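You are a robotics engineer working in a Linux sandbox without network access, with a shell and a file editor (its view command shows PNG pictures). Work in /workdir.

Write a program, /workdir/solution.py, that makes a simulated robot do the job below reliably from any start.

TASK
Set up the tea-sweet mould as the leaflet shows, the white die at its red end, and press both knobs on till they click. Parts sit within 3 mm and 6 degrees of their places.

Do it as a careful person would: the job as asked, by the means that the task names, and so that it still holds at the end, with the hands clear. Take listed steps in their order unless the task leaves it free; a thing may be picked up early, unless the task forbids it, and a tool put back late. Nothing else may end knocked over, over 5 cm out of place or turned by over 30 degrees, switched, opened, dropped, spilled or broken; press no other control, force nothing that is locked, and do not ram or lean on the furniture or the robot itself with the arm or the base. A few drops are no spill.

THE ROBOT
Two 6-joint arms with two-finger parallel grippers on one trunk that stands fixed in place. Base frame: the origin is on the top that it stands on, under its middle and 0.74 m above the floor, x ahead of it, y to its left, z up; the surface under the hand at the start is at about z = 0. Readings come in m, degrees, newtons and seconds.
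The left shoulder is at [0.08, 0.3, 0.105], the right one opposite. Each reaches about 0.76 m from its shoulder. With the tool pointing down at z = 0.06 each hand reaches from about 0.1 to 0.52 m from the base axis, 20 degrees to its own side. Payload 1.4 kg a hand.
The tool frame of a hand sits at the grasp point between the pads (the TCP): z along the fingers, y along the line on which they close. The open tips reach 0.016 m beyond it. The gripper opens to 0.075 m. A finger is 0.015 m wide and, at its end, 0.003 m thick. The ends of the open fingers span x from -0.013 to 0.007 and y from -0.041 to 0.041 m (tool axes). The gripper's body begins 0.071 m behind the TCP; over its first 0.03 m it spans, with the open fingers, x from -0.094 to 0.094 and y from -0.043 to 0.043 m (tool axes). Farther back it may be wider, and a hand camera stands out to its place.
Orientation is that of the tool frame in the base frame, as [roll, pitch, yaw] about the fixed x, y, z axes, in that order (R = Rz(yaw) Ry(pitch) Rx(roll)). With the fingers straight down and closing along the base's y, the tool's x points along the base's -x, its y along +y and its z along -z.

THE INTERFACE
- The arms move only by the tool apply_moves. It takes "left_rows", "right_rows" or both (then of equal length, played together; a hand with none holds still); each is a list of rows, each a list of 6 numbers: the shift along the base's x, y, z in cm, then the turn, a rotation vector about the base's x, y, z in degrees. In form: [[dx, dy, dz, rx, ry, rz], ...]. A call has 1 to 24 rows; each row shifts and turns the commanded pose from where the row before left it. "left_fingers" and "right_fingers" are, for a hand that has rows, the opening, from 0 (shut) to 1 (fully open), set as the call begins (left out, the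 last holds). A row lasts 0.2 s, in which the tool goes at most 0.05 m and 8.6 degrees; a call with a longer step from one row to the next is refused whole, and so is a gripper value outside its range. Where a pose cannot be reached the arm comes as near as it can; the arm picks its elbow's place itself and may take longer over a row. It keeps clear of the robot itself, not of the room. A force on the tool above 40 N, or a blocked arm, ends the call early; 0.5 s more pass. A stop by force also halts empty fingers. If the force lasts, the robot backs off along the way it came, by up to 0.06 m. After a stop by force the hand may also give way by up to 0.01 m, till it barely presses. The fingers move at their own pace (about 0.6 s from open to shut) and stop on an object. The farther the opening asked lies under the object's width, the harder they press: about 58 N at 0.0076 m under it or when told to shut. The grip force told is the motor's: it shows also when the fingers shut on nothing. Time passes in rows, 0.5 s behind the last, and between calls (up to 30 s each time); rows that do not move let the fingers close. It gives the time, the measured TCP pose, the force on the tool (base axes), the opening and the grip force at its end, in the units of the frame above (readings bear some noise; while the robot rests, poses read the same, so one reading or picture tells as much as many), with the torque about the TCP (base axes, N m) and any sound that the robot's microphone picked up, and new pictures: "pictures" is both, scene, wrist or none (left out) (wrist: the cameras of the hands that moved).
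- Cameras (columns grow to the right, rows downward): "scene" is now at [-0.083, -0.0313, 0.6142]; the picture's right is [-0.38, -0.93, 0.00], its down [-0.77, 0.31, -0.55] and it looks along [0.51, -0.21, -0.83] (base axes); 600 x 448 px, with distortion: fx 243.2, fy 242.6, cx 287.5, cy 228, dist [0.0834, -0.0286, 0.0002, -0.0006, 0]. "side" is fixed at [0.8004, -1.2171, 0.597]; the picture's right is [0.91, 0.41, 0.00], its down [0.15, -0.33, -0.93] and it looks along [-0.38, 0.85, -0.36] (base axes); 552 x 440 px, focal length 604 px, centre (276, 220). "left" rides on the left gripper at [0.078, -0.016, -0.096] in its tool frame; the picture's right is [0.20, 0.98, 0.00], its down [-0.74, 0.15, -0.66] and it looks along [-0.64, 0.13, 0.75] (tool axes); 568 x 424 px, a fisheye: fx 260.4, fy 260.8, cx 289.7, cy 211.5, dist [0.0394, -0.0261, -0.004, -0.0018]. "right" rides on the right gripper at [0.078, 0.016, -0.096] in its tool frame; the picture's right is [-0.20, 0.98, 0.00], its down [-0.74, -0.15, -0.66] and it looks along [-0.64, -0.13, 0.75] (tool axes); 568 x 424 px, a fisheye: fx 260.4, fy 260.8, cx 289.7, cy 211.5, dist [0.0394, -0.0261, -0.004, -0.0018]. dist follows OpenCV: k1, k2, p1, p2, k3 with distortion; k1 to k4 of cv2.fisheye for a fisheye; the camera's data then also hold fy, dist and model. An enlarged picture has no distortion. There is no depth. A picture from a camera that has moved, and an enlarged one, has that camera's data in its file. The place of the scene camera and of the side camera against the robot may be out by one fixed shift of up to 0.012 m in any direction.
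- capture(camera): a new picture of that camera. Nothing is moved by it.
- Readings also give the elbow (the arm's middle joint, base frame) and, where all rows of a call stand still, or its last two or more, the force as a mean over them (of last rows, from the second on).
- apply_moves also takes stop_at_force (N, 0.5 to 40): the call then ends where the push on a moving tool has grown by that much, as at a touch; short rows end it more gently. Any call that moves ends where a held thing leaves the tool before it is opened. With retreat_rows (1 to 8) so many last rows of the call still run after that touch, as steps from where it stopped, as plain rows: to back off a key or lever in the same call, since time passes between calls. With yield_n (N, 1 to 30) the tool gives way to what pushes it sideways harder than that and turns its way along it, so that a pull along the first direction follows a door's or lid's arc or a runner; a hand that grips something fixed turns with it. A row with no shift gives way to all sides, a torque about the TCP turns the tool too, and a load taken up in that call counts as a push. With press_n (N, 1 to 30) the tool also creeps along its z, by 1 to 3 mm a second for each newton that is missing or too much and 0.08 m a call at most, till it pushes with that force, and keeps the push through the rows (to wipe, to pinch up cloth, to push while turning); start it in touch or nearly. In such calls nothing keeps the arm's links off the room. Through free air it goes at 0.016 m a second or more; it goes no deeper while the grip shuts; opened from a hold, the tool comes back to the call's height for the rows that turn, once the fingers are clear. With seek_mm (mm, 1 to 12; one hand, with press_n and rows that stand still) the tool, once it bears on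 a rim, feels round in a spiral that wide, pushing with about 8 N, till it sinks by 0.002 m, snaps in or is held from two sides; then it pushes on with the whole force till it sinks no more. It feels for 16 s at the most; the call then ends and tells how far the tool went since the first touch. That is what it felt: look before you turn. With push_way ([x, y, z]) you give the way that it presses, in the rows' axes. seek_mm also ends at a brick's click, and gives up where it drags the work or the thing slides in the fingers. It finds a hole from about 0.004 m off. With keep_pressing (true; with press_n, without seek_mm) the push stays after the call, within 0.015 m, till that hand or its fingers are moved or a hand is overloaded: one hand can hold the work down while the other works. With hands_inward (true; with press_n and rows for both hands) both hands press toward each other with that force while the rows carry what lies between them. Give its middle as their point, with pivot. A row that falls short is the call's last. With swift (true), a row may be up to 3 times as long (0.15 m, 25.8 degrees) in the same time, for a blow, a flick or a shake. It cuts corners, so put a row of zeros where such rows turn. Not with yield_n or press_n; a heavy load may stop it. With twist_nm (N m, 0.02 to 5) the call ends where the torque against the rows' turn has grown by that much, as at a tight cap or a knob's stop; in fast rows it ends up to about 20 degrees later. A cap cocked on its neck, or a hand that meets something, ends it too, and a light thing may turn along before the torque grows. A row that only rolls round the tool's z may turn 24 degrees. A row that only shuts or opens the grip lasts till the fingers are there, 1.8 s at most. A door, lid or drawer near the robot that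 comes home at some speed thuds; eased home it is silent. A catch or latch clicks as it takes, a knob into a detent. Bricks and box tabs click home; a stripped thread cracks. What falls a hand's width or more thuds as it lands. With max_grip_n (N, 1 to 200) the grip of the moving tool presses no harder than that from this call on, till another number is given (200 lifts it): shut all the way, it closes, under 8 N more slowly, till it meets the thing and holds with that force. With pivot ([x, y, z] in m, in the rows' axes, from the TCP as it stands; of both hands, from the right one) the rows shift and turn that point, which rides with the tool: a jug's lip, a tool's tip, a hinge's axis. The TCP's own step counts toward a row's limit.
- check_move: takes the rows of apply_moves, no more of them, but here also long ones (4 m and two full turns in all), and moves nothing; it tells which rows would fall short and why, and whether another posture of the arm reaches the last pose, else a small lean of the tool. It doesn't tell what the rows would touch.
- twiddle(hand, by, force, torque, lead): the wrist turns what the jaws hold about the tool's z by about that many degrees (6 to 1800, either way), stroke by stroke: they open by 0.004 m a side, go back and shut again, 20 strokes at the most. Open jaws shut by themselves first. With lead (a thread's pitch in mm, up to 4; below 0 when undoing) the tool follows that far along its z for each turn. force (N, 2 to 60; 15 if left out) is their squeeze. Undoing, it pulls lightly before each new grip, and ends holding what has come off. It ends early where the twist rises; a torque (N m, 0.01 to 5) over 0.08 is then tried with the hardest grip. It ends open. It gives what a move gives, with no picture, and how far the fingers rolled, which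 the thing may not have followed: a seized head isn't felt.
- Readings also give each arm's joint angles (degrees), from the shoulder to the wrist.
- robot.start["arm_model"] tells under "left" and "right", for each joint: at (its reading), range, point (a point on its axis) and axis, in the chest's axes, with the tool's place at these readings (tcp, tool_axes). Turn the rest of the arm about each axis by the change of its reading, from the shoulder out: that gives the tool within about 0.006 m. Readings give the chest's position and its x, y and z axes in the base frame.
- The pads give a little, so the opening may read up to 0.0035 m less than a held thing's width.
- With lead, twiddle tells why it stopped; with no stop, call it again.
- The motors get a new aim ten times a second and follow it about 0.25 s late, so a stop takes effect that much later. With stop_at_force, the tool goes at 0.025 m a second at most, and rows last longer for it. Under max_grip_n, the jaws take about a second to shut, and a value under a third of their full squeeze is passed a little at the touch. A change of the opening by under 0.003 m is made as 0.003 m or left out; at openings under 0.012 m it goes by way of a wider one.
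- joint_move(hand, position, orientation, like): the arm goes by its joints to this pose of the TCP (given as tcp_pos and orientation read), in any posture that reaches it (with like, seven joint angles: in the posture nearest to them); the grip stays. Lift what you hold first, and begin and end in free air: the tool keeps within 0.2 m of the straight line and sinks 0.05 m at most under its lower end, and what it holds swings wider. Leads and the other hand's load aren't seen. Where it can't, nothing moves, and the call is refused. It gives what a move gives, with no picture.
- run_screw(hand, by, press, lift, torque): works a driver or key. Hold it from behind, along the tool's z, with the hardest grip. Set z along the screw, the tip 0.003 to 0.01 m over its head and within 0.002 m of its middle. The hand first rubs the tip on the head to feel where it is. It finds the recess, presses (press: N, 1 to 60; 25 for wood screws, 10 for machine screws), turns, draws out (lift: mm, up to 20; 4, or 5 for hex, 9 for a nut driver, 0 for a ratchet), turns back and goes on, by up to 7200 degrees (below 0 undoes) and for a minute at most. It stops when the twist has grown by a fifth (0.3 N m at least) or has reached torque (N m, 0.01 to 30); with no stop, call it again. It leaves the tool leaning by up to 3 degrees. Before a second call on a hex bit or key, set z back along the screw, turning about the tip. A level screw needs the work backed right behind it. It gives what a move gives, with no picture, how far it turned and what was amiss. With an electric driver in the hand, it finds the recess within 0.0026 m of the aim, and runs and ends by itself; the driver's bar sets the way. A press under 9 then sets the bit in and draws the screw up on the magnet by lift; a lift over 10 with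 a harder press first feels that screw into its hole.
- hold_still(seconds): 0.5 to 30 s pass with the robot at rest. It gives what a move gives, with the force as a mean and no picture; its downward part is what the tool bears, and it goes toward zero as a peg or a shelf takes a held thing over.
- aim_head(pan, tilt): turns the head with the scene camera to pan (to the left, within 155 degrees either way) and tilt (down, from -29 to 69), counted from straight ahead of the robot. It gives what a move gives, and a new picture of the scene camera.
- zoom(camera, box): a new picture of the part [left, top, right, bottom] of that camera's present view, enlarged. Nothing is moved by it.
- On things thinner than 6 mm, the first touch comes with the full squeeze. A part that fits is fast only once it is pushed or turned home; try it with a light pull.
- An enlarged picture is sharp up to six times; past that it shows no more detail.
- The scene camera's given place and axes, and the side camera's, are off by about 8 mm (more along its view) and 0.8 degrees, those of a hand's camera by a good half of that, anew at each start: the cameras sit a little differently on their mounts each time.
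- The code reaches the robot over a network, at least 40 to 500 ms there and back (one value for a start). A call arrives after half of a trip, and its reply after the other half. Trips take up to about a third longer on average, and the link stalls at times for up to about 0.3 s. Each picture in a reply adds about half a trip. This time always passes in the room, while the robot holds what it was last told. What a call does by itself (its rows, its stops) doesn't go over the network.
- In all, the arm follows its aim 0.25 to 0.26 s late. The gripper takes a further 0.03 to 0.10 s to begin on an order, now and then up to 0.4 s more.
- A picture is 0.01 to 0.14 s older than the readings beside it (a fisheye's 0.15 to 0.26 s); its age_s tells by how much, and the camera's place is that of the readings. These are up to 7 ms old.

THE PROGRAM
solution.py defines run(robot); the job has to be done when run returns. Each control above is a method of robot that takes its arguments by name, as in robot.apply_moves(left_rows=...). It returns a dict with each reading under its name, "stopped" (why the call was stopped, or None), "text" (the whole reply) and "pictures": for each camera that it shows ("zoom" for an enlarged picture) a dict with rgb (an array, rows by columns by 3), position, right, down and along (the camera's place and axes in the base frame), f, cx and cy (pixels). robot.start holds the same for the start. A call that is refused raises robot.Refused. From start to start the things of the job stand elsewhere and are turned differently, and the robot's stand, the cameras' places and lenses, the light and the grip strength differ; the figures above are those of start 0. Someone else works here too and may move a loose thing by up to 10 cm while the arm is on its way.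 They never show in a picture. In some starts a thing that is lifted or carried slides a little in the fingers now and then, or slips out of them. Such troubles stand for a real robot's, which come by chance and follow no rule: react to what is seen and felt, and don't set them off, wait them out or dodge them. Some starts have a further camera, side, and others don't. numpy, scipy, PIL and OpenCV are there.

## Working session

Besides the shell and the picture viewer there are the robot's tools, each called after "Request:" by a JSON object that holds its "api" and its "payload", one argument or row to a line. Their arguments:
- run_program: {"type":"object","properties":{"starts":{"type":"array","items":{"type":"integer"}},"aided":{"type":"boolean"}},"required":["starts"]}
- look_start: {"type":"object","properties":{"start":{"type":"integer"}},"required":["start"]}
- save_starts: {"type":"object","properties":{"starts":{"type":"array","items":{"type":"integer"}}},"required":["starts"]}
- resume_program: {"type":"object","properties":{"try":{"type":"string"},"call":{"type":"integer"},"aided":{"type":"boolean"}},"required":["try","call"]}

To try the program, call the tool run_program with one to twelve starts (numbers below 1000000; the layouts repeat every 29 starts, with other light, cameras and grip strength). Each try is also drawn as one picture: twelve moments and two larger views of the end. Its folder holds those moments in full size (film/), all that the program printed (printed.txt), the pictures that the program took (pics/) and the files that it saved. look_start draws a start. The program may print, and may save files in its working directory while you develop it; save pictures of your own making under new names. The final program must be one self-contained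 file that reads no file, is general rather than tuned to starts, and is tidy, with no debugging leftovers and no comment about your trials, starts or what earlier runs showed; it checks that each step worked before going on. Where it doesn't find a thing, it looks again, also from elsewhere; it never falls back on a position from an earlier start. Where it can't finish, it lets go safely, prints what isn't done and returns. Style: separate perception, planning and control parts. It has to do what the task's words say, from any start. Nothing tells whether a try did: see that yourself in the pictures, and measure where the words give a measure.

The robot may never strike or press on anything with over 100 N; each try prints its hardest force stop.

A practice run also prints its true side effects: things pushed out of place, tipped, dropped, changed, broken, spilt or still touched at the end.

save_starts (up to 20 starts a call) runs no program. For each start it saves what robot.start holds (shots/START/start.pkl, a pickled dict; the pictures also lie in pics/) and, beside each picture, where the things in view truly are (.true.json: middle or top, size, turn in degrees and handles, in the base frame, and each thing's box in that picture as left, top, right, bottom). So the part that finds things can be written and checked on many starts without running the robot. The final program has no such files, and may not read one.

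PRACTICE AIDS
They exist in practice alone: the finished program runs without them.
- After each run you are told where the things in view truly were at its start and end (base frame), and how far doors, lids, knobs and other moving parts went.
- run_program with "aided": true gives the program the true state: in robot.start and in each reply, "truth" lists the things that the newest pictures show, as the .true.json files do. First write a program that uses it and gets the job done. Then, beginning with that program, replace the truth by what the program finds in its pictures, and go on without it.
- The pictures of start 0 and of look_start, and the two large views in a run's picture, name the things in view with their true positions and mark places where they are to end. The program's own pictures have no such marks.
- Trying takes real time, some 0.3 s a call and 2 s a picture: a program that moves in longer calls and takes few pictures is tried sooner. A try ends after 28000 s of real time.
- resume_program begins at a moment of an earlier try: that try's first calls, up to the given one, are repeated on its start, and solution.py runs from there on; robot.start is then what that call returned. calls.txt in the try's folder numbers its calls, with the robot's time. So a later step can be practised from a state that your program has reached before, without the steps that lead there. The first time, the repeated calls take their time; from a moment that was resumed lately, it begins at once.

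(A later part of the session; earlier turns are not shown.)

```bash
cd /workdir; cat src/h_*.py
```

```text
# =====================================================================================================
# Control: the job
# =====================================================================================================

class Job:
    """Does the leaflet's steps one by one, and checks each before it goes on."""

    HOVER = 0.065
    PRESSES = (18, 26, 33)      # N
    STROKE = 3.5                # N
    PECKS = np.array([(0, 0), (-2.5, 0), (2.5, 0), (0, 2.5), (0, -2.5), (0, 0), (-5, 0), (5, 0), (-3, 3), (-3, -3)]) * MM
    HEAD_AIMS = ((-15, 58), (-30, 52), (0, 52))

    def __init__(self, robot):
        self.robot = robot
        self.steps = leaflet_steps()
        self.world = World(self.steps)
        self.arms = [Arm(robot, "right"), Arm(robot, "left")]
        self.eyes = Eyes(robot, self.world)
        self.planner = Planner(self.world, self.arms)
        self.active = None      # the arm that is out over the table

    # ----- getting about -----

    def travel(self, arm, q):
        if self.active not in (None, arm):
            self.park()
        self.active = arm
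        arm.bias *= 0.7
        arm.follow(self.planner.route(arm, q))

    def park(self):
        if self.active:
            self.travel(self.active, self.planner.parking(self.active))
            self.active.realign()
            self.active = None

    # ----- getting to know the table -----

    def prepare(self):
        if self.world.mould is None:
            for arm in self.arms:
                if not arm.swing(self.planner.parking(arm)):
                    arm.straight(shifted(arm.tool, UP * 0.03))
                    raise Mishap(f"the {arm.hand} arm finds no way aside")
        self.park()
        for pan, tilt in self.HEAD_AIMS:
            self.robot.aim_head(pan=pan, tilt=tilt)
            if self.eyes.find_fixtures():
                break
        else:
            raise Mishap("the mould and its leaflet are not in sight")
        right, left = self.arms
        self.calibrate(right, (0.012, 0.012, DEG))
        self.park()
        self.eyes.register_scene()
        self.eyes.survey()
        self.calibrate(left, (0.0005, 0.0005, 0.1 * DEG))

    def calibrate(self, arm, mould_spread):
        guess, moulds, fingers = self.world.mould, [], []
        for q in self.planner.viewpoints(arm):
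            self.travel(arm, q)
            self.eyes.sight_mould(arm, moulds, fingers)
            if moulds:
                self.world.move_mould(calibrate(arm.model, moulds, fingers, guess, mould_spread))
            if len(moulds) == 6:
                break
        dbg("calibrated", [], [], len(moulds), len(fingers), np.degrees(arm.model.offsets), untwist(arm.model.mount_error) * S6, self.world.mould[:2, 3] * 1000, yaw_of(self.world.mould) / DEG) #DBG
        if len(moulds) < 3:
            raise Mishap(f"the {arm.hand} hand's camera does not find the mould")

    def find(self, step):
        """A loose part for this step. If none is known, the hands' cameras search the table."""
        def known():
            return [part for part in self.world.loose(step.kind) if part.T is not None]

        if not known():
            for arm, q in self.planner.lookouts(self.eyes.hiding_places(step.kind)):
                self.travel(arm, q)
                self.eyes.look_around(arm)
                if known():
                    break
            else:
                self.eyes.decoys.clear()
                raise Mishap(f"no {step.kind.name} is to be found")
        return min(known(), key=lambda part: gap(part.T, self.world.mould @ step.seat))

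    # ----- taking a part -----

    def look_at(self, arm, part):
        if not self.eyes.look_at(arm, part):
            raise Mishap(f"the {part.kind.name} is not where it was")

    def draw_near(self, stick, stroke):
        """Draws a stick that no hand can grip nearer under a fingertip, and looks where it is then."""
        arm, seen = stroke.arm, stick.T
        dbg("draw", [], [], stroke.cost, np.degrees(arm.model.joints(stroke.touch)), stroke.shift * 1000, stick.T[:3, 3] * 1000) #DBG
        with self.planner.trying(stroke.touch):
            self.travel(arm, arm.model.nearest_joints(shifted(stroke.touch, UP * 0.04)))
            arm.grip(MAX_OPENING)
            self.look_at(arm, stick)
            if alike(seen, stick.T, 20 * MM, 12 * DEG):
                touch = shifted(stroke.touch, (stick.T - seen)[:3, 3] * (1, 1, 0))
                arm.settle(shifted(touch, UP * 8 * MM), 3 * MM)
                stick.T = shifted(stick.T, stroke.shift)
                arm.stroke(touch, stroke.tip, stroke.shift, self.STROKE)
                arm.plumb(arm.tool, 0.05, 4 * MM, 2, (0.7, 0.7))
                self.look_at(arm, stick)

    def plan_from_above(self, part, step):
        """Takes a closer look at a part that seems impossible to take, and plans again."""
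        for arm, q in self.planner.lookouts([part.T[:3, 3] * (1, 1, 0)]):
            self.travel(arm, q)
            self.look_at(arm, part)
        for _ in range(4):
            plan = self.planner.transfer(part, step, self.eyes.spots)
            if plan:
                return plan
            stroke = cheapest(self.planner.strokes(part, self.eyes.bare)) if part.kind is STICK else None
            if stroke is None:
                break
            self.draw_near(part, stroke)
        self.eyes.doubt(part, part.T)
        raise Mishap(f"no hand can take the {part.kind.name}")

    def approach(self, part, step):
        """Brings an open hand just over the part. Gives the plan for it, and the hand's height over its grip."""
        plan = None
        for _ in range(7):
            last, plan = plan, self.planner.transfer(part, step, self.eyes.spots, plan)
            if plan is None:
                plan = self.plan_from_above(part, step)
            arm, seen = plan.arm, part.T
            dbg("plan " + part.kind.name, [], [], arm.hand, round(plan.cost, 2), np.degrees(arm.model.joints(plan.pick)), "tilt", np.degrees(np.arcsin(plan.grip.hold[0, 2])), np.degrees(np.arcsin(plan.grip.hold[2, 1].clip(-1, 1))), plan.grip.hold[:3, 3] * 1000, plan.grip.rest is not None and round(plan.grip.rest[2, 2]), None if plan.spot is None else plan.spot[:3, 3]) #DBG
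            if not (last and last.arm is arm and alike(last.pick, plan.pick, 20 * MM, 17 * DEG)):
                with self.planner.trying(plan.pick):
                    self.travel(arm, arm.model.nearest_joints(shifted(plan.pick, UP * self.HOVER)))
                if abs(arm.opening - wide_opening(part.kind)) > 3 * MM:
                    arm.grip(wide_opening(part.kind))
                self.look_at(arm, part)
                continue
            height = apply(seen, part.kind.solid.vertices)[:, 2].max() - apply(plan.pick, Hand.TIP)[:, 2].min() + 8 * MM
            with self.planner.trying(plan.pick):
                arm.settle(shifted(plan.pick, UP * height), 2 * MM)
                self.look_at(arm, part)
            if alike(seen, part.T, 6 * MM, 6 * DEG):
                plan.pick = part.T @ inv(seen) @ plan.pick
                return plan, height
        raise Mishap(f"the {part.kind.name} does not stay in one place")

    @staticmethod
    def grasp(plan, kind, height):
        """Lowers the open hand from this height to its grip, and shuts it."""
        arm = plan.arm
        for stage, linger, fade in ((max(height - 22 * MM, 2 * MM), 2, 0.7), (0.0, 8, 0.3)):
            lag = arm.plumb(plan.pick, stage, 2 * MM, linger, (0.8, fade)) - stage
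            for deeper in (3 * MM, 6 * MM):
                if lag > (8.5 if stage else 3) * MM:
                    lag = arm.plumb(plan.pick, stage - deeper, 3 * MM, 8, (1.0, 0.5)) - stage
                    dbg("second descent", [], [], stage * 1000, lag * 1000) #DBG
            if lag > (8.5 if stage else 5) * MM:
                raise Mishap(f"the fingers met something on their way to the {kind.name}")
        arm.grip(0)
        dbg("grip", [], [], arm.opening * 1000, arm.reply[arm.hand + "_gripper_force"], (arm.tool[:3, 3] - plan.pick[:3, 3]) * 1000) #DBG
        if not arm.grips(kind, plan.grip.askew):
            arm.grip(wide_opening(kind))
            raise Mishap(f"the fingers missed the {kind.name}")

    def pick(self, part, step):
        """Takes the part, and gives the plan that it was taken for."""
        plan, height = self.approach(part, step)
        arm, part.T = plan.arm, None
        with self.planner.trying(plan.pick):
            self.grasp(plan, part.kind, height)
        arm.load = Load(part, plan.grip.carried @ pose(p=(inv(plan.pick) @ arm.tool)[:3, 3] * (1, 0, 1)))
        if part.kind is BOARD:      # it may lie under the ends of the sticks
            dbg("way out", [], [], self.planner.way_out(arm) * 1000) #DBG
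            arm.straight(shifted(arm.tool, self.planner.way_out(arm)), 6 * MM)
            arm.plumb(arm.tool, 0.045, 5 * MM, 0, (0.7, 0.7))
        dbg_drop(self, plan, part) #DBG
        return plan

    # ----- setting a part down -----

    def carry(self, arm, goal, entry, offset):
        """Brings the held part to this offset from `goal`, and gives the turn of it that the hand is set for."""
        kind, hold = arm.load.part.kind, arm.load.hold
        T = self.planner.placing(arm, kind, hold, goal, entry, lenient=True)[1]
        if T is None:
            raise Mishap(f"the hand has no room to set the {kind.name} down")
        self.travel(arm, arm.model.nearest_joints(shifted(T, offset)))
        if not arm.grips(kind):
            raise Mishap(f"the {kind.name} has slipped out")
        return inv(goal) @ T @ inv(hold)

    @staticmethod
    def let_go(arm, kind):
        arm.load = None
        arm.relax()
        arm.grip(max(loose_opening(kind), arm.opening + 6 * MM))
        arm.plumb(arm.tool, 0.05, 4 * MM, 0, (0.7, 0.7))

    def set_down(self, arm, spot):
        part = arm.load.part
        T = spot @ self.carry(arm, spot, 0.0, UP * 0.025) @ arm.load.hold
        arm.settle(shifted(T, UP * 10 * MM), 3 * MM, 1)
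        arm.plumb(T, -4 * MM, shake=(0.7, 0.3))
        part.T = part.kind.at_rest(arm.held)
        dbg("set down", [], [], part.T[:3, 3] * 1000, arm.reply[arm.hand + "_contact_force"]) #DBG
        self.let_go(arm, part.kind)

    def hand_over(self, giver):
        """Passes a stick that was taken on its side to the other hand, which sets it down upright."""
        giving, plan = self.planner.meeting(giver)
        taker, part = plan.arm, giver.load.part
        dbg("meeting", [], [], plan.cost, giving[:3, 3], plan.pick[:3, 3], np.degrees(giver.model.joints(giving)), np.degrees(taker.model.joints(plan.pick))) #DBG
        self.travel(giver, giver.model.joints(giving))
        giver.settle(giving, 3 * MM, 1)
        try:
            taker.follow(self.planner.route(taker, taker.model.joints(backed_off(plan.pick))))
            taker.grip(wide_opening(STICK))
            taker.straight(plan.pick, 6 * MM)
            taker.settle(plan.pick, 3 * MM, 1)
            dbg_peek(self, taker, "meet") #DBG
            taker.grip(0)
            dbg_peek(self, taker, "both") #DBG
            if not taker.grips(STICK, 0):
                raise Mishap("the other hand missed the stick")
            self.active, taker.load, giver.load = taker, Load(part, plan.grip.hold), None
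        finally:
            empty = giver if taker.load else taker
            empty.grip(wide_opening(STICK) + 6 * MM)
            empty.straight(backed_off(empty.tool), 6 * MM)
            empty.follow(self.planner.route(empty, self.planner.parking(empty)))
        dbg_peek(self, taker, "passed") #DBG
        self.set_down(taker, self.planner.lay_by(taker, self.eyes.spots))

    # ----- putting a part into the mould -----

    def present(self, arm, step):
        """Carries the held part to the mould and measures both. Gives the mould's pose and the part's seat in it."""
        for _ in range(3):
            mould, hold = self.world.mould, arm.load.hold
            offset = UP * (step.entry + 20 * MM)
            if step.kind is BOARD:      # held straight over the mould, the board would hide it
                offset = offset + UP * 10 * MM - mould[:3, 1] * 0.085
            seat = step.seat @ self.carry(arm, mould @ step.seat, step.entry, offset)
            base = self.eyes.inspect(arm, mould, spreads(6, 1.5))
            if not base.good(60, 0.6):
                raise Mishap("the mould is not where it was")
            self.world.move_mould(base.T)
            if alike(hold, arm.load.hold, 5 * MM, 4 * DEG) and alike(mould, base.T, 12 * MM, 4 * DEG):
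                return base.T, seat
        raise Mishap(f"the {step.kind.name} does not stay put in the fingers")

    def line_up(self, arm, step, mould, seat):
        """Brings the held part to rest just over its seat. Gives the mould's pose as measured from there."""
        solid = step.kind.solid
        foot, height = solid.vertices[solid.vertices[:, 2] < -solid.half[-1] + MM], step.entry + 4 * MM + 0.025 * solid.half[0]
        tolerance = 2 * MM + 0.003 * solid.half[0]
        for _ in range(3):
            arm.settle(shifted(mould @ seat @ arm.load.hold, UP * height), tolerance)
            mould = self.eyes.inspect(arm, mould, spreads(1, 0.25)).T
            miss = np.linalg.norm((apply(inv(mould @ seat) @ arm.held, foot) - foot)[:, :2], axis=1).max()
            dbg("aim", [], [], miss * 1000, untwist(inv(mould @ seat) @ arm.held) * S6) #DBG
            if miss < tolerance:
                break
        return mould

    @staticmethod
    def push_in(arm, step, goal):
        """Lowers the held part into its seat; `goal` is the tool's pose there. Tells whether it got home."""
        for stage, enough in ((step.entry - 9 * MM, max(step.entry - 3.5 * MM, 3 * MM)), (-3 * MM, 3 * MM)):
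            height = arm.plumb(goal, stage, 1.3 * MM, 6, (0.7, 0.8))
            dbg("lowered", [], [], stage * 1000, untwist(inv(goal @ inv(arm.load.hold)) @ arm.held) * S6, arm.reply[arm.hand + "_contact_force"]) #DBG
            if height > enough:     # caught on a rim: the aim follows where the rim's slope has led the part
                goal = shifted(goal, (arm.tool - goal)[:3, 3] * (1, 1, 0))
                height = arm.plumb(goal, stage - 4 * MM, 3 * MM, 10, (1.0, 0.9))
                dbg("followed", [], [], height * 1000, arm.reply[arm.hand + "_contact_force"]) #DBG
            if height > enough:
                return False
        return True

    @staticmethod
    def centre(arm, goal, along):
        """Slides the held stick along its groove, until the tool is at `goal`."""
        aim = goal
        for _ in range(5):
            miss = (arm.tool - goal)[:3, 3] @ along
            dbg("centre", [], [], miss * 1000) #DBG
            if abs(miss) < 0.8 * MM:
                break
            aim = shifted(aim, -0.7 * miss * along)
            arm.plumb(aim, -MM, 3 * MM, 9, (0.8, 0.3))

    def click(self, arm, point):
        """Presses on this point of the knob ever harder until it is heard to snap on."""
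        for force in self.PRESSES:
            if not arm.snapped:
                arm.press(point, force)

    def thumb(self, arm, goal):
        """Presses with the shut fingertips on the top of a knob that stands on its peg at `goal`."""
        tip = apply(arm.tool, (0, 0, Hand.TIP[:, 2].max()))
        top = apply(goal, UP * (KNOB.depth(goal) + 4 * MM))
        T = shifted(arm.tool, top - tip + UP * (tip[2] - apply(arm.tool, Hand.TIP)[:, 2].min()))
        arm.grip(0)
        arm.settle(shifted(T, UP * 8 * MM), 1.5 * MM)
        arm.plumb(T, -4 * MM, shake=(0.7, 0.3))
        self.click(arm, top)
        arm.plumb(arm.tool, 0.05, 4 * MM, 0, (0.7, 0.7))
        arm.grip(loose_opening(KNOB))

    def seat_load(self, arm, step, mould, seat):
        """Brings the held part home, and lets it go. Gives the mould's pose."""
        for count, offset in enumerate(self.PECKS):
            if count % 5 == 0:
                mould = self.line_up(arm, step, mould, seat)
            goal = mould @ seat @ arm.load.hold
            if self.push_in(arm, step, shifted(goal, (mould @ seat)[:3, :2] @ offset)) or arm.snapped:
                break
            arm.plumb(goal, step.entry + 7 * MM, 3 * MM, 2)
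        else:
            raise Mishap(f"the {step.title} does not go into its place")
        if step.kind is STICK:
            self.centre(arm, goal, mould[:3, 1])
        if step.kind is KNOB:
            self.click(arm, arm.held[:3, 3])
        self.let_go(arm, step.kind)
        if step.kind is KNOB and not arm.snapped:
            self.thumb(arm, mould @ seat)
        return mould

    def insert(self, arm, step):
        part, arm.snapped = arm.load.part, False
        mould, seat = self.present(arm, step)
        try:
            mould = self.seat_load(arm, step, mould, seat)
        finally:
            if arm.snapped and step.kind is KNOB:
                self.world.settle(part, seat)
        if part.seat is None:
            self.confirm(arm, step, part, seat, mould)

    def confirm(self, arm, step, part, seat, mould):
        """Looks whether the part that was let go sits in its place."""
        found = self.eyes.check(arm, step.kind, seat, mould)
        if found is None:
            raise Mishap(f"the {step.title} is not in its place")
        slid, _, proud = (inv(seat) @ found)[:3, 3] * (step.kind is STICK, 0, step.kind is KNOB)
        if abs(slid) > 2.2 * MM or proud > 0.5 * MM or not alike(seat, found, 4 * MM, 5 * DEG):
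            part.T = step.kind.at_rest(self.world.mould @ found)
            raise Mishap(f"the {step.title} does not sit well in its place")
        self.world.settle(part, seat @ flat_pose(slid, 0))

    def recentre(self, part):
        """Looks whether a stick under the board has been pushed along its groove, and slides it back by its free end."""
        middle = pose(part.seat[:3, :3], part.seat[:3, 3] * (1, 0, 1))
        for _ in range(4):
            plan = cheapest(self.planner.picking(part, end_grips(), None))
            if plan is None:
                raise Mishap("no hand reaches the end of the stick")
            arm, hold = plan.arm, inv(part.T) @ plan.pick
            with self.planner.trying(plan.pick):
                self.travel(arm, arm.model.nearest_joints(shifted(plan.pick, UP * 0.03)))
                arm.grip(wide_opening(STICK))
            slid = self.eyes.slide_of(arm, part, middle)
            if abs(slid) < 1.8 * MM:
                return
            plan.pick = part.T @ hold
            with self.planner.trying(plan.pick):
                arm.settle(shifted(plan.pick, UP * 0.025), 2 * MM)
                try:
                    self.grasp(plan, STICK, 0.025)
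                    along = part.T[:3, 0]
                    self.centre(arm, shifted(arm.tool, -slid * along), along)
                    self.world.settle(part, middle)
                finally:
                    self.let_go(arm, STICK)
        raise Mishap("a stick does not stay in the middle of its groove")

    # ----- the whole job -----

    def do(self, step):
        for _ in range(7):
            if self.world.fulfils(step):
                return
            plan = self.pick(self.find(step), step)
            if plan.spot is not None:
                self.set_down(plan.arm, plan.spot)
            elif plan.grip.rest is ON_SIDE:
                self.hand_over(plan.arm)
            else:
                self.insert(plan.arm, step)
        raise Mishap(f"no grip brings the {step.title} to its place")

    def clear_hands(self):
        """Sets down what is held, and takes the hand away from the table."""
        arm = self.active
        if arm:
            arm.relax()
            if arm.load and not arm.grips(arm.load.part.kind):
                arm.load = None
            if arm.load and (arm.load.part.seat is not None or arm.plumb(arm.tool, 0.04, 3 * MM, 0) < 0.015):
                self.let_go(arm, arm.load.part.kind)        # it is fast
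            if arm.load:
                self.set_down(arm, self.planner.lay_by(arm, self.eyes.spots))
            self.park()

    def give_up_load(self):
        """Lowers what could not be set down elsewhere straight down, and lets it go."""
        arm = self.active
        if arm and arm.load:
            kind = arm.load.part.kind
            arm.plumb(arm.tool, self.world.floor_at(arm.held[:3, 3]) + kind.depth(arm.held) - arm.held[2, 3], 3 * MM)
            self.let_go(arm, kind)
            self.park()

    def recover(self):
        if self.eyes.ready:
            self.clear_hands()
            self.eyes.survey()

    def persist(self, task, tries=8):
        """Tries a task until it works, with a fresh look at the table after each mishap."""
        for attempt in range(tries):
            try:
                if attempt:
                    self.recover()
                task()
                return True
            except Exception as mishap:
                print("Trouble:", mishap)
                dbg_trace(mishap) #DBG
        return False

    def run(self):
        left = list(self.steps)
        if dbg_resume(self, left) or self.persist(self.prepare): #DBG
        if self.persist(self.prepare): #FINAL
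            while left and self.persist(lambda: self.do(left[0])):
                if left.pop(0).kind is BOARD:
                    for stick in self.world.seated(STICK):
                        self.persist(lambda: self.recentre(stick), 3)
                dbg_checkpoint(self, left) #DBG
                if dbg_enough(left): #DBG
                    break #DBG
        self.persist(self.clear_hands, 4)
        self.persist(self.give_up_load, 2)
        dbg_final(self.robot) #DBG
        print("Not done: " + ", ".join(step.title for step in left) if left else "The mould is set up.")


def run(robot):
    robot = dbg_wrap(robot) #DBG
    Job(robot).run()
```

```bash
cd /workdir; cat src/e_eyes.py; cat dev/q20.py; cat dev/q19.py
```

```text
# =====================================================================================================
# Perception: calibrating the arms, and finding and measuring the parts
# =====================================================================================================

@dataclass
class Sighting:
    """A fitted shape as a camera saw it, for the calibration."""
    q: np.ndarray
    T: np.ndarray
    weights: np.ndarray

    @classmethod
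    def of(cls, q, view, fit, shift_noise, turn_noise):
        axes = np.kron(np.eye(2), fit.T[:3, :3])
        spread = np.linalg.inv(axes.T @ fit.information @ axes + np.eye(6)) + np.diag(spreads(shift_noise, turn_noise) ** 2)
        return cls(q, inv(view.T) @ fit.T, np.linalg.cholesky(np.linalg.inv(spread)).T)

    def miss(self, T):
        return self.weights @ untwist(inv(self.T) @ T)


def spreads(mm, degrees):
    return np.r_[np.ones(3) * mm * MM, np.ones(3) * degrees * DEG]


MOUNT_SPREAD = spreads((3, 3, 5), 0.45)
SCENE_SPREAD = spreads((9, 9, 12), 0.8)
STAND_SPREAD = spreads((9, 5, 4), (0.5, 1.0, 0.4))
JOINT_SPREAD = np.radians((0.6, 0.5, 0.6, 3, 1.5, 3.5))
ON_TABLE = spreads((20, 20, 0.4), (0.4, 0.4, 12))       # how freely a resting part is fitted
ON_MOULD = spreads((20, 20, 5), (0.7, 0.7, 12))
FAR_REACHES = (10, 7, 5, 3, 2, 1.2, 0.8, 0.8)


def calibrate(model, moulds, fingers, guess, guess_spread):
    """Sets the model's errors so that they explain the sightings. Gives the mould's pose."""
    foot = pose(p=model.kinematics.foot)

    def adopt(x):
        model.offsets, model.mount_error = x[:6] * JOINT_SPREAD, twist(x[6:12] * MOUNT_SPREAD)
        model.stand = foot @ twist(x[12:18] * STAND_SPREAD) @ inv(foot)
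        along, across, yaw = x[18:] * guess_spread
        return guess @ flat_pose(along, across, 0, yaw)

    def misses(x):
        mould = adopt(x)
        tool = inv(model.given_mount @ model.mount_error)
        return np.concatenate([x] + [seen.miss(inv(model.camera(seen.q)) @ mould) for seen in moulds]
                              + [seen.miss(tool) for seen in fingers])

    start = least_squares(misses, np.zeros(21), xtol=1e-4).x
    return adopt(least_squares(misses, start, loss="soft_l1", f_scale=2, xtol=1e-4).x)


@dataclass
class Find:
    score: float
    T: np.ndarray


def groundings(kind, view, T):
    """The pose moved along the line of sight until the part stands on the table and in a tray, the likelier first."""
    beside = apply(T, kind.probes(apply(inv(T), view.eye))[1])
    pixels = view.project(beside)
    weights = np.exp(-beside[:, 2] / (10 * MM)) * view.shows(pixels)
    on_table = view.lookup(view.share("table"), pixels) @ weights > 0.35 * weights.sum()
    floors = [0.0] if kind is BOARD else [0.0, TRAY_FLOOR] if on_table else [TRAY_FLOOR, 0.0]
    ray = (T[:3, 3] - view.eye) / (T[2, 3] - view.eye[2])
    return [pose(T[:3, :3], view.eye + ray * (floor + kind.depth(T) - view.eye[2])) for floor in floors]


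def rated(kind, views, T, spread):
    fit = (fit_plank if kind is BOARD else fit_pose)(kind, views, T, spread)
    colour = max(colour_match(kind, view, fit.T)[0] for view in views)
    return Find(np.sqrt(colour * fit.matched / max(fit.shown, 50)), fit.T)


def distinct(finds, kind):
    """The best of each group of finds that lie in one place, best first."""
    kept = []
    for find in sorted(finds, key=lambda find: -find.score):
        if all(kind.solid.distance(apply(inv(other.T) @ find.T, kind.skin * 0.6)).min() > 0 for other in kept):
            kept.append(find)
    return kept


def best_fit(shape, views, starts, spread, prior, axes=None, reaches=FAR_REACHES):
    return max((fit_pose(shape, views, start, spread, prior, axes, reaches) for start in starts), key=lambda fit: fit.quality)


def fit_plank(plank, views, guess, spread, axes=None, starts=None):
    """Fits the mould or the board. Their holes repeat, so a poor fit is tried again one hole further."""
    fit = best_fit(plank, views, starts or [guess], spread, guess, axes)
    if fit.good(100, 0.93):
        return fit
    return best_fit(plank, views, [fit.T @ flat_pose(x * MM, 0) for x in (0, -42, -21, 21, 42)], spread, guess, axes)


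def fit_leaflet(view, starts):
    """The leaflet's pose, if one of these starts leads to it."""
    spread, reaches = spreads((40, 40, 15), (1, 1, 8)), (30, 30, 25, 20, 14, 10, 7, 5)
    fits = [fit_pose(LEAFLET, [view], T, spread, reaches=reaches) for T in starts]
    dbg("leaflet", [], [], [round(fit.quality, 2) for fit in fits]) #DBG
    best = max(fits, key=lambda fit: fit.quality, default=None)
    if best is None or best.quality < 0.52:
        return None
    T = levelled(best.T)
    starts = [T @ flat_pose(0, y * MM, 0, yaw * DEG) for y in (-8, 0, 8) for yaw in (-2, 0, 2)]
    return levelled(best_fit(LEAFLET, [view], starts, spreads((20, 20, 0.3), (0.05, 0.05, 5)), T, reaches=(7, 5, 4, 4)).T)


class Eyes:
    """Takes the pictures and keeps the world up to date."""

    WEAK, GOOD, SURE = 0.4, 0.6, 0.85       # scores of finds
    CLOSE = 0.25                            # from this near, a part's size tells how far off it is

    def __init__(self, robot, world):
        self.robot, self.world = robot, world
        self.tints = {}
        self.scene_error = np.eye(4)
        self.table = None       # its outline
        self.bare = None        # places on it with nothing around them
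        self.spots = None       # those that are well in sight, to set things down
        self.decoys = []        # kinds and poses that did not stand up to a closer look
        self.glimpses = {}      # for each kind, the poses of its last finds that were too weak to count
        self.ready = False      # whether the head's camera is registered

    # ----- pictures -----

    def picture(self, camera, T=None, bodies=()):
        picture = self.robot.capture(camera=camera)["pictures"][camera]
        view = View(picture, camera_pose(picture) @ self.scene_error if T is None else T)
        view.hide(bodies)
        self.tints[camera] = view.balance(self.tints.get(camera))
        return view

    def enlarged(self, camera, view, points):
        pixels = view.project(points)
        middle, half = (pixels.max(0) + pixels.min(0)) / 2, np.maximum(np.ptp(pixels, axis=0) / 2, 45)
        middle = np.clip(middle, 45, view.size - 45)
        box = np.r_[np.maximum(middle - half, 0), np.minimum(middle + half, view.size)]
        zoom = View(self.robot.zoom(camera=camera, box=[int(side) for side in box])["pictures"]["zoom"], view.T)
        zoom.table = view.table
        return zoom

    @staticmethod
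    def hand_bodies(arm, sides=(-1, 1)):
        return [apply(arm.tool, body) for body in Hand(arm.opening).bodies(sides)]

    def hand_view(self, arm):
        return self.picture(arm.hand, arm.model.camera(arm.q), self.hand_bodies(arm))

    def hand_views(self, arm, points):
        """The hand camera's picture, and the part of it around these points enlarged."""
        view = self.hand_view(arm)
        return [view, self.enlarged(arm.hand, view, points)]

    def in_front(self, view, T, but=()):
        """The bodies of the known things that may hide something at T."""
        bodies = [body for part in self.world.parts if part not in but for body in part.bodies()
                  if part.kind is not BOARD and gap(part.T, view.T) < gap(T, view.T)]
        return bodies + [apply(self.world.leaflet, LEAFLET.solid.vertices)]

    def refine(self, kind, views, T):
        """Fits a part that rests near T, and rates the result."""
        if self.world.floor_at(T[:3, 3]):
            return rated(kind, views, T, ON_MOULD)
        likely, *others = groundings(kind, views[0], T)
        find = rated(kind, views, likely, ON_TABLE)
        if others and find.score < self.SURE and gap(T, views[0].T) < self.CLOSE:
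            other = rated(kind, views, others[0], ON_TABLE)
            find = other if other.score > find.score + 0.07 else find
        return find

    # ----- the head's camera -----

    def find_table(self, view):
        """Outlines the table, a rectangle around the bare patches that come near the robot, and notes where it is bare."""
        grid = np.stack(np.meshgrid(np.arange(-0.1, 1.0, 0.005), np.arange(-0.9, 0.9, 0.005), 0.0), -1)[:, :, 0]
        pixels = view.project(grid)
        bare = ((view.lookup(view.share("table"), pixels) > 0.4) & view.shows(pixels)).astype(np.uint8)
        patches = cv2.morphologyEx(bare, cv2.MORPH_OPEN, np.ones((7, 7)))
        labels = cv2.connectedComponents(patches)[1]
        near = cv2.findNonZero(np.isin(labels, labels[(np.linalg.norm(grid, axis=2) < 0.35) & (patches > 0)]).astype(np.uint8))
        top = cv2.fillConvexPoly(np.zeros_like(bare), cv2.boxPoints(cv2.minAreaRect(near)).round().astype(np.int32), 1)
        self.table = ConvexHull(grid[patches & top > 0][:, :2]).equations
        room = cv2.distanceTransform(cv2.morphologyEx(bare & top, cv2.MORPH_CLOSE, np.ones((2, 2))), cv2.DIST_L2, 3)
        self.bare = grid[room > 8]
        self.spots = self.bare[(self.bare[:, 0] > 0.09) & (abs(self.bare[:, 1] + 0.13) < 0.49)]

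    def on_table(self, points):
        return (points[:, :2] @ self.table[:, :2].T + self.table[:, 2]).max(1) < -8 * MM

    def find_leaflet(self, view):
        return fit_leaflet(view, [T for _, T in search(LEAFLET, view, self.on_table, 0.0)[:5]])

    def hiding_places(self, kind):
        """Places to search for a part: where it was glimpsed, and all over the table, the most cluttered first."""
        grid = np.array(list(itertools.product(np.arange(0.1, 0.9, 0.12), np.arange(-0.76, 0.8, 0.12), [0.0])))
        grid, tried = grid[self.on_table(grid)], []
        for place in sorted(grid, key=lambda place: (np.linalg.norm(self.bare - place, axis=1) < 0.08).sum()):
            for T in self.glimpses.pop(kind, ()):
                if all(gap(T, other) > 0.04 for other in tried):
                    tried.append(T)
                    yield T[:3, 3] * (1, 1, 0)
            yield place

    def find_fixtures(self):
        """Finds the mould and the leaflet in the head's picture."""
        view = self.picture("scene")
        self.find_table(view)
        moulds, self.world.leaflet = search(MOULD, view, self.on_table, 0.0), self.find_leaflet(view)
        if not moulds or self.world.leaflet is None:
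            return False
        T = moulds[0][1]
        band = np.array([(x, y, MOULD_TOP) for x in range(150, 220, 4) for y in (-20, 0, 20)]) * MM
        reds = [view.lookup(view.share("red"), view.project(apply(T, band * (end, 1, 1)))).sum() for end in (-1, 1)]
        T = T @ flat_pose(0, 0, 0, np.pi * np.argmax(reds))
        mould = fit_plank(MOULD, [view], T, spreads((30, 30, 8), (1, 1, 5)))
        self.world.move_mould(mould.T)
        dbg("fixtures", [view], [(MOULD, mould.T), (LEAFLET, self.world.leaflet)], mould.matched, mould.shown, reds) #DBG
        return max(reds) > 2 and mould.good(100, 0.4)

    def register_scene(self):
        """Corrects the head camera's place, so that it sees the mould where the hand's camera did."""
        view = self.picture("scene")
        mould = self.world.mould
        zoom = self.enlarged("scene", view, apply(mould, MOULD.solid.vertices * 1.25))
        starts = turned_guesses(MOULD, view, mould, 3) + [mould]
        fit = fit_plank(MOULD, [zoom], mould, SCENE_SPREAD, view.T, starts)
        dbg("register", [zoom], [(MOULD, fit.T)], fit.matched, fit.shown, untwist(inv(view.T) @ mould @ inv(fit.T) @ view.T) * S6) #DBG
        if fit.good(150, 0.7):
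            self.scene_error = self.scene_error @ inv(view.T) @ mould @ inv(fit.T) @ view.T
        self.ready = True

    def find_mould_again(self, wide):
        """Follows the mould if it has been moved."""
        old, assembly = self.world.mould, self.world.assembly()
        zoom = self.enlarged("scene", wide, apply(old, MOULD.solid.vertices * 1.5))
        fit = fit_plank(assembly, [zoom], old, ON_TABLE)
        if not fit.good(150, 0.75):
            hits = [T @ flat_pose(0, 0, 0, np.pi * (T[:3, 0] @ old[:3, 0] < 0))
                    for kind in (MOULD, BOARD) for _, T in search(kind, wide, self.on_table, 0.0)[:2]]
            fit = fit_plank(assembly, [zoom], old, ON_TABLE * (3, 3, 1, 1, 1, 1), starts=[fit.T, *map(levelled, hits)])
        dbg("mould again", [zoom], [(assembly, fit.T)], fit.matched, fit.shown, untwist(inv(old) @ fit.T) * S6) #DBG
        if fit.good(150, 0.6) and np.linalg.norm(untwist(inv(old) @ fit.T) / spreads(5, 1.5)) > 1:
            self.world.move_mould(fit.T)

    def find_obstacles_again(self, wide):
        leaflet = fit_leaflet(wide, [self.world.leaflet])
        leaflet = self.find_leaflet(wide) if leaflet is None else leaflet
        if leaflet is not None:
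            self.world.leaflet = leaflet
        starts = [flat_pose(x * MM, y * MM) for x in (-14, 0, 14) for y in (-14, 0, 14)]
        mast = best_fit(MAST, [wide], starts, spreads((15, 15, 1), 0.5), np.eye(4), reaches=FAR_REACHES[:4])
        dbg("mast", [], [], mast.matched, mast.shown, mast.quality, mast.T[:3, 3] * 1000) #DBG
        if mast.good(35, 0.6):
            self.world.mast = levelled(mast.T)

    def survey(self):
        """Looks over the table from the head for the loose parts whose places are unknown."""
        wide = self.picture("scene")
        self.find_table(wide)
        self.find_mould_again(wide)
        self.find_obstacles_again(wide)
        corners = np.array(list(itertools.product((-0.2, 0.2), (-0.2, 0.2), (0.0, 0.04))))
        tiles = [self.enlarged("scene", wide, corners + (x, y, 0)) for x in (0.26, 0.6) for y in (-0.45, -0.12, 0.2)]
        self.find_missing(lambda kind: [wide] if kind is BOARD else tiles)
        dbg("survey", tiles, [(p.kind, p.T) for p in self.world.parts if p.T is not None] + [(LEAFLET, self.world.leaflet)]) #DBG

    def find_missing(self, views_for, bodies=()):
        for kind in (BOARD, STICK, KNOB, *DIES):
            missing = [part for part in self.world.loose(kind) if part.T is None]
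            if missing:
                finds = self.finds(kind, views_for(kind), self.on_table, bodies)
                dbg("finds " + kind.name, [], [], [(round(f.score, 2), *(f.T[:3, 3] * 1000).round().tolist(), round(f.T[2, 2])) for f in finds[:3]]) #DBG
                self.glimpses[kind] = [find.T for find in finds[:len(missing) + 1] if self.WEAK < find.score <= self.GOOD]
                for part, find in zip(missing, finds):
                    if find.score > self.GOOD:
                        part.T = kind.at_rest(find.T)

    def finds(self, kind, views, allowed, bodies=(), but=()):
        """Parts of this kind in these pictures, other than the known ones."""
        known = [body for part in self.world.parts if part not in but and part.kind.colour == kind.colour
                 for body in part.bodies()]
        finds = []
        for view in views:
            view.hide([*bodies, *known, apply(self.world.leaflet, LEAFLET.solid.vertices)])
< truncated lines 290-293 >
...        for _, T in hits[:6]:
                    find = self.refine(kind, [view], T)
                    find.score -= lying(find.T) * (0.07 if gap(T, view.T) < self.CLOSE else 0.15)
                    find.score -= 0.12 * sum(decoy is kind and gap(place, find.T) < 0.03 for decoy, place in self.decoys)
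                    finds.append(find)
        return distinct([find for find in finds if self.on_table(find.T[None, :3, 3])[0]], kind)

    def doubt(self, part, T):
        """Forgets a part's place, and trusts finds there less from now on."""
        self.decoys.append((part.kind, T))
        part.T = None

    # ----- the hands' cameras -----

    def sight_mould(self, arm, moulds, fingers):
        """Adds what this hand's camera now shows of the mould and of the fingers to the calibration's lists."""
        view, assembly = self.hand_view(arm), self.world.assembly()
        guess, spread = self.world.mould, spreads((20, 20, 15), 5)
        fit = fit_plank(assembly, [view], guess, spread, view.T)
        if not fit.good(100, 0.85):
            fit = fit_plank(assembly, [view], guess, spread, view.T, turned_guesses(MOULD, view, guess, 11, 6))
        dbg("calibration", [view], [(assembly, fit.T)], fit.matched, fit.shown, untwist(inv(guess) @ fit.T) * S6) #DBG
        if fit.good(100, 0.78):
            moulds.append(Sighting.of(arm.q, view, fit, 1.0, 0.2))
        view.hide([])
        fit = fit_pose(Hand(arm.opening), [view], arm.tool, MOUNT_SPREAD, axes=view.T)
        if fit.good(60, 0.7):
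            fingers.append(Sighting.of(arm.q, view, fit, 0.4, 0.3))

    def look_around(self, arm):
        """Looks from the hand for the loose parts whose places are unknown."""
        view = self.hand_view(arm)
        self.find_missing(lambda kind: [view], self.hand_bodies(arm))
        dbg("around", [view], [(p.kind, p.T) for p in self.world.loose() if p.T is not None]) #DBG

    def look_at(self, arm, part):
        """Measures a loose part, and its neighbours, from the hand. Tells whether it is there."""
        view, hand, kind = self.hand_view(arm), self.hand_bodies(arm), part.kind
        place = part.T[:3, 3]
        if kind.round and self.in_sight(view, hand, part) < 0.45:      # its neighbours hide it, so the last look stands
            return True
        for other in self.world.loose():
            if other is part or other.T is not None and np.linalg.norm(other.T[:3, 3] - place) < 0.16:
                self.track(view, hand, other, other is part)
        if part.T is None:
            dbg("lost " + kind.name, [view], []) #DBG
            return False
        views = [view, self.enlarged(arm.hand, view, apply(part.T, kind.solid.vertices * 1.3))]
        for each in views:
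            each.hide(hand + self.in_front(view, part.T, [part]))
        find = self.refine(kind, views, part.T)
        starts = kind.attitudes(part.T) if find.score < self.SURE else []
        if kind is STICK:       # the upper and the lower edge of its end look alike
            starts += [find.T @ flat_pose(x * MM, 0) for x in (-11, 11)]
        find = max([find] + [self.refine(kind, views, T) for T in starts], key=lambda find: find.score - 0.03 * lying(find.T))
        part.T = kind.at_rest(self.right_way_round(kind, views[1], find.T) if kind.round else find.T)
        if find.score > self.SURE:
            self.decoys = [(decoy, T) for decoy, T in self.decoys if gap(T, find.T) > 0.03]
        elif find.score < self.WEAK:
            self.doubt(part, part.T)
        dbg("look " + kind.name, views, [(kind, find.T)], find.score, find.T[:3, 3] * 1000, (find.T[:3, 3] - place) * 1000, round(find.T[2, 2], 2)) #DBG
        return part.T is not None

    def in_sight(self, view, hand, part):
        """Hides in the view what is in front of the part, and gives the share of the part that is left."""
        view.hide(hand + self.in_front(view, part.T, [part]))
        return view.shows(view.project(apply(part.T, part.kind.skin))).mean()

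    @staticmethod
    def right_way_round(kind, view, T):
        """The pose of a die or knob, by the end in view: a die has its flower on top, a knob its hole below."""
        ends = [T, T @ pose(rot(Y * np.pi))]
        near, far = ends if apply(inv(T), view.eye)[2] > 0 else ends[::-1]
        detail = relief(view, near @ pose(p=UP * kind.solid.half[1]))
        dbg("end " + kind.name, [], [], detail and float(detail * 100), near is T, round(T[2, 2])) #DBG
        if detail is None:
            return T
        return near if (detail < 0.018 if kind is KNOB else detail > 0.009) else far

    def track(self, view, hand, part, needed):
        """Follows a loose part in this view, also if it has been moved."""
        def near(points):
            return np.linalg.norm(points[:, :2] - last[:2, 3], axis=1) < 0.15

        if self.in_sight(view, hand, part) < 0.9 and not needed:
            return
        last, find = part.T, self.refine(part.kind, [view], part.T)
        if find.score < 0.7:
            finds = self.finds(part.kind, [view], near, hand, [part])
            dbg("track " + part.kind.name, [], [], find.score, [(round(f.score, 2), round(gap(f.T, last) * 1000)) for f in finds[:2]]) #DBG
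            find = max([find] + finds, key=lambda find: find.score - 0.5 * gap(find.T, last))
        if find.score > self.GOOD - 0.1 * needed:
            part.T = part.kind.at_rest(find.T)
        elif needed:
            self.doubt(part, last)

    def fit_load(self, arm, views):
        """Measures how the held part sits in the fingers."""
        kind, hold = arm.load.part.kind, arm.load.hold
        camera_side = arm.model.given_mount[1, 3]
        bodies = self.hand_bodies(arm, [np.sign(camera_side)] if abs(camera_side) > kind.width / 2 else [])
        for other, T in self.world.assembly().pieces if kind is not BOARD else ():
            body = apply(self.world.mould @ T, other.solid.vertices)
            if other.round and np.linalg.norm(body.mean(0) - views[0].eye) < gap(arm.held, views[0].T) - 10 * MM:
                bodies.append(body)
        for view in views:
            view.hide(bodies)
        fit = fit_pose(kind, views, arm.held, spreads((3, 0.6, 3), (0.6, 2, 0.6)), axes=arm.tool, reaches=FAR_REACHES[2:])
        if not fit.good(60, 0.8):
            slides = itertools.product((-6 * MM, 0, 6 * MM), (0, 6 * MM, 12 * MM), (-12 * DEG, 0, 12 * DEG))
            starts = [arm.tool @ pose(rot(Y * turn), (x, 0, z)) @ inv(hold) for x, z, turn in slides]
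            slid = best_fit(kind, views, starts, spreads((10, 0.6, 10), (1, 15, 1)), arm.held, arm.tool, FAR_REACHES[1:])
            dbg("slid?", [], [], (fit.matched, fit.shown), (slid.matched, slid.shown), fit.quality, slid.quality, untwist(inv(arm.tool) @ slid.T @ hold) * S6) #DBG
            fit = slid if slid.quality > fit.quality + 0.12 else fit
        return fit

    def fit_mould(self, arm, views, guess, spread, bodies):
        """Measures the mould as this hand's camera sees it; `bodies` hide some of it."""
        assembly, axes = self.world.assembly(), pose(p=arm.tool[:3, 3])
        for view in views:
            view.hide(self.hand_bodies(arm) + bodies)
        fit = fit_pose(assembly, views, guess, spread, axes=axes, reaches=FAR_REACHES[2:])
        if not fit.good(0, 0.75):
            moved = fit_plank(assembly, views, guess, spreads((15, 15, 4), (1, 1, 4)), axes)
            dbg("mould moved?", [], [], (fit.matched, fit.shown), (moved.matched, moved.shown), untwist(inv(guess) @ moved.T) * S6) #DBG
            fit = moved if moved.matched > 80 and moved.quality > fit.quality + 0.08 else fit
        return fit

    def inspect(self, arm, mould, spread):
        """Measures the held part and the mould in the same pictures. Gives the mould's fit."""
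        kind = arm.load.part.kind
        around = np.array(list(itertools.product((-0.03, 0.03), (-0.03, 0.03), (-0.035, 0.02))))
        views = self.hand_views(arm, arm.held[:3, 3] + around)
        load = self.fit_load(arm, views)
        base = self.fit_mould(arm, views, mould, spread, [apply(load.T, kind.solid.vertices)])
        dbg("inspect " + kind.name, views, [(self.world.assembly(), base.T), (kind, load.T)], (load.matched, load.shown), untwist(inv(arm.tool) @ load.T @ arm.load.hold) * S6, (base.matched, base.shown), untwist(inv(mould) @ base.T) * S6, unhide=True) #DBG
        if not load.good(40, 0.4):
            raise Mishap(f"the {kind.name} cannot be made out in the fingers")
        arm.load.hold = inv(load.T) @ arm.tool
        return base

    def check(self, arm, kind, seat, mould):
        """Measures a part that should lie at `seat` in the mould's frame. Gives its pose there, or None."""
        views = self.hand_views(arm, apply(mould @ seat, kind.solid.vertices * 1.6))
        base = self.fit_mould(arm, views, mould, spreads(3, 1), [apply(mould @ seat, kind.solid.vertices)])
        for view in views:
            view.hide(self.hand_bodies(arm))
        screens = [(other, inv(seat) @ T) for other, T in self.world.assembly().pieces if T is not seat]
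        shape, T = Group([(kind, np.eye(4))], screens), base.T @ seat
        fit = fit_pose(shape, views, T, spreads(1.5, 1), reaches=FAR_REACHES[3:])
        if not fit.good(25, 0.6):
            starts = [T @ flat_pose(x * MM, 0, z * MM) for x in (-5, 0, 5) for z in (0, 5, 10)]
            other = best_fit(shape, views, starts, spreads(6, 6), T, reaches=FAR_REACHES[1:])
            dbg("misplaced?", [], [], (fit.matched, fit.shown), (other.matched, other.shown), untwist(inv(T) @ other.T) * S6) #DBG
            fit = other if other.quality > fit.quality + 0.2 else fit
        dbg("check " + kind.name, views, [(self.world.assembly(), base.T), (shape, fit.T)], (fit.matched, fit.shown), (base.matched, base.shown), untwist(inv(T) @ fit.T) * S6, colour_match(kind, views[1], fit.T), unhide=True) #DBG
        if base.good(100, 0.7):
            self.world.move_mould(base.T)
        in_shade = kind is STICK and self.world.seated(BOARD)
        if fit.good(25, 0.45) and colour_match(kind, views[1], fit.T)[0] > (0.06 if in_shade else 0.17):
            return inv(base.T) @ fit.T
        return seat if colour_match(kind, views[1], T)[0] > 0.3 else None

    def slide_of(self, arm, stick, middle):
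        """Measures how far a seated stick lies along its groove from `middle`."""
        found = self.check(arm, STICK, stick.seat, self.world.mould)
        if found is None:
            raise Mishap("a stick cannot be made out under the board")
        near_end = np.sign(apply(inv(stick.T), arm.tool[:3, 3])[0])
        slid = (inv(middle) @ found)[0, 3] - near_end * 0.6 * MM        # its one end in view looks so much too long
        dbg("slide", [], [], slid * 1000) #DBG
        self.world.settle(stick, middle @ flat_pose(slid, 0))
        return slid
"""Variants of the slide measurement on recorded pictures."""
__name__='x'; exec(open('/workdir/dev/q19.py').read())
STATE['out']='v/q20'; STATE['save']=False
import io,contextlib
class Still:
    def __init__(s,run,L,i): s.run,s.L,s.i=run,L,i
    def capture(s,camera): return with_rgb(s.run,s.i-1,s.L[s.i-1][2])
    def zoom(s,**k): return with_rgb(s.run,s.i,s.L[s.i][2])
V={'old':spreads(1.5,1),'x4':spreads((4,1.5,1.5),1),'tight':spreads((4,.6,.3),(.3,.2,.5)),'tight2':spreads((4,.6,.05),(.05,.05,.5)),'mid':spreads((4,1,.7),(.5,.3,.7))}
rows=[]
for d in sorted(sum((glob.glob(f'runs/{r}_*') for r in sys.argv[1:]),[])):
    run=d[5:]; txt=open(d+'/dbg.txt').read(); ns=[int(n) for n in re.findall(r'\[(\d+) \d+s\] slide:',txt)]
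    try:
        ck=min(k for k in (int(f[:-4]) for f in os.listdir(d+'/state')) if k>=ns[-1]); j,left,L=job_at(run,ck)
        with contextlib.redirect_stderr(io.StringIO()): tr=true_offsets(L[-1][2]['truth'])
    except Exception: continue
    done=set(); M=j.world.mould
    for n in ns[::-1]:
        hand=L[n-1][1]['camera']; arm=[a for a in j.arms if a.hand==hand][0]; arm.take([r for _,_,r in L[:n+1] if 'right_tcp_pos' in r][-1]); j.eyes.robot=Still(run,L,n)
        p=min(j.world.seated(STICK),key=lambda p:gap(p.T,arm.tool)); e=int(np.sign(p.seat[0,3]))
        if e in done or e not in tr: continue
        done.add(e); seat=pose(p.seat[:3,:3],p.seat[:3,3]*(1,0,1)); j.world.settle(p,seat); E=j.eyes
        with contextlib.redirect_stdout(io.StringIO()):
            views=E.hand_views(arm,apply(M@seat,STICK.solid.vertices*1.6)); base=E.fit_mould(arm,views,M,spreads(3,1),[apply(M@seat,STICK.solid.vertices)])
        for v in views: v.hide(E.hand_bodies(arm))
        shape=Group([(STICK,np.eye(4))],[(o,inv(seat)@T) for o,T in j.world.assembly().pieces if T is not seat]); T=base.T@seat
        near=np.sign(apply(inv(T),arm.tool[:3,3])[0]); sg=seat[1,0]*near; o=[]
        for k,sp in V.items():
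            f=fit_pose(shape,views,T,sp,axes=T,reaches=FAR_REACHES[2:]); o.append((inv(T)@f.T)[0,3]*near*1e3)
        eye=apply(inv(T),views[0].eye)*1e3*(near,1,1)
        rows.append([tr[e]*sg,*o,*eye]); print(run,e,np.round(rows[-1],1),flush=True)
r=np.array(rows); np.save('v/q20.npy',r)
for i,k in enumerate(V): e=r[:,i+1]-r[:,0]; print(k,'bias %.2f sd %.2f max %.2f slope %.2f'%(e.mean(),e.std(),abs(e-e.mean()).max(),np.polyfit(r[:,0],r[:,i+1],1)[0]))
"""True stick offsets along the groove (frame fitted to base, knobs, dies) against the last measured slides."""
exec(open('/workdir/dev/st.py').read())
import glob,re
def true_offsets(T):
    T=list({(t['name'],*t['centre']):t for t in T}.values()); b=[t for t in T if 'mould base' in t['name']][0]; a=np.radians(b['yaw']); ax=np.array([np.cos(a),np.sin(a)]); c=np.array(b['centre'][:2])*1e3
    P=[(0,c,1)]
    for t in T:
        p=np.array(t['centre'][:2])*1e3; u=(p-c)@ax
        if 'wooden knob' in t['name'] and t['centre'][2]>.07: P.append((160*np.sign(u),p,1))
        if 'flower die' in t['name'] and abs(t['centre'][2]-.036)<.002: P.append((min(SOCKETS,key=lambda s:abs(s-u)),p,.7))
    n=np.array([-ax[1],ax[0]]); u=np.array([p[0] for p in P]); k=np.polyfit(u,[(p[1]-c)@n for p in P],1,w=[p[2] for p in P])
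    return {int(np.sign((p-c)@ax)):(p-c)@n-np.polyval(k,(p-c)@ax) for p in [np.array(t['centre'][:2])*1e3 for t in T if 'rest stick' in t['name']]}
if __name__=='__main__':
  rows=[]
  for d in sorted(sum((glob.glob(f'runs/{r}_*') for r in sys.argv[1:]),[])):
    run=d[5:]
    try: L=read_log(run); job,left,_=job_at(run); tr=true_offsets(L[-1][2]['truth'])
    except Exception as e: continue
    if left: continue
    txt=open(d+'/dbg.txt').read(); o=[]
    for p in sorted(job.world.seated(STICK),key=lambda p:p.seat[0,3]):
        e=int(np.sign(p.seat[0,3])); o.append((round(tr.get(e,np.nan),1),round(p.seat[1,3]*1e3,1))); rows.append(o[-1])
    print(run,'L%d'%(int(run.split('start')[1])%29),'(true,mine)',o,'slides',re.findall(r'slide: (\S+)',txt))
  r=np.array(rows); r=r[~np.isnan(r[:,0])]; print(len(r),'mean',r.mean(0),'sd',r.std(0),'err',np.mean(r[:,0]-r[:,1]),np.std(r[:,0]-r[:,1]))
```

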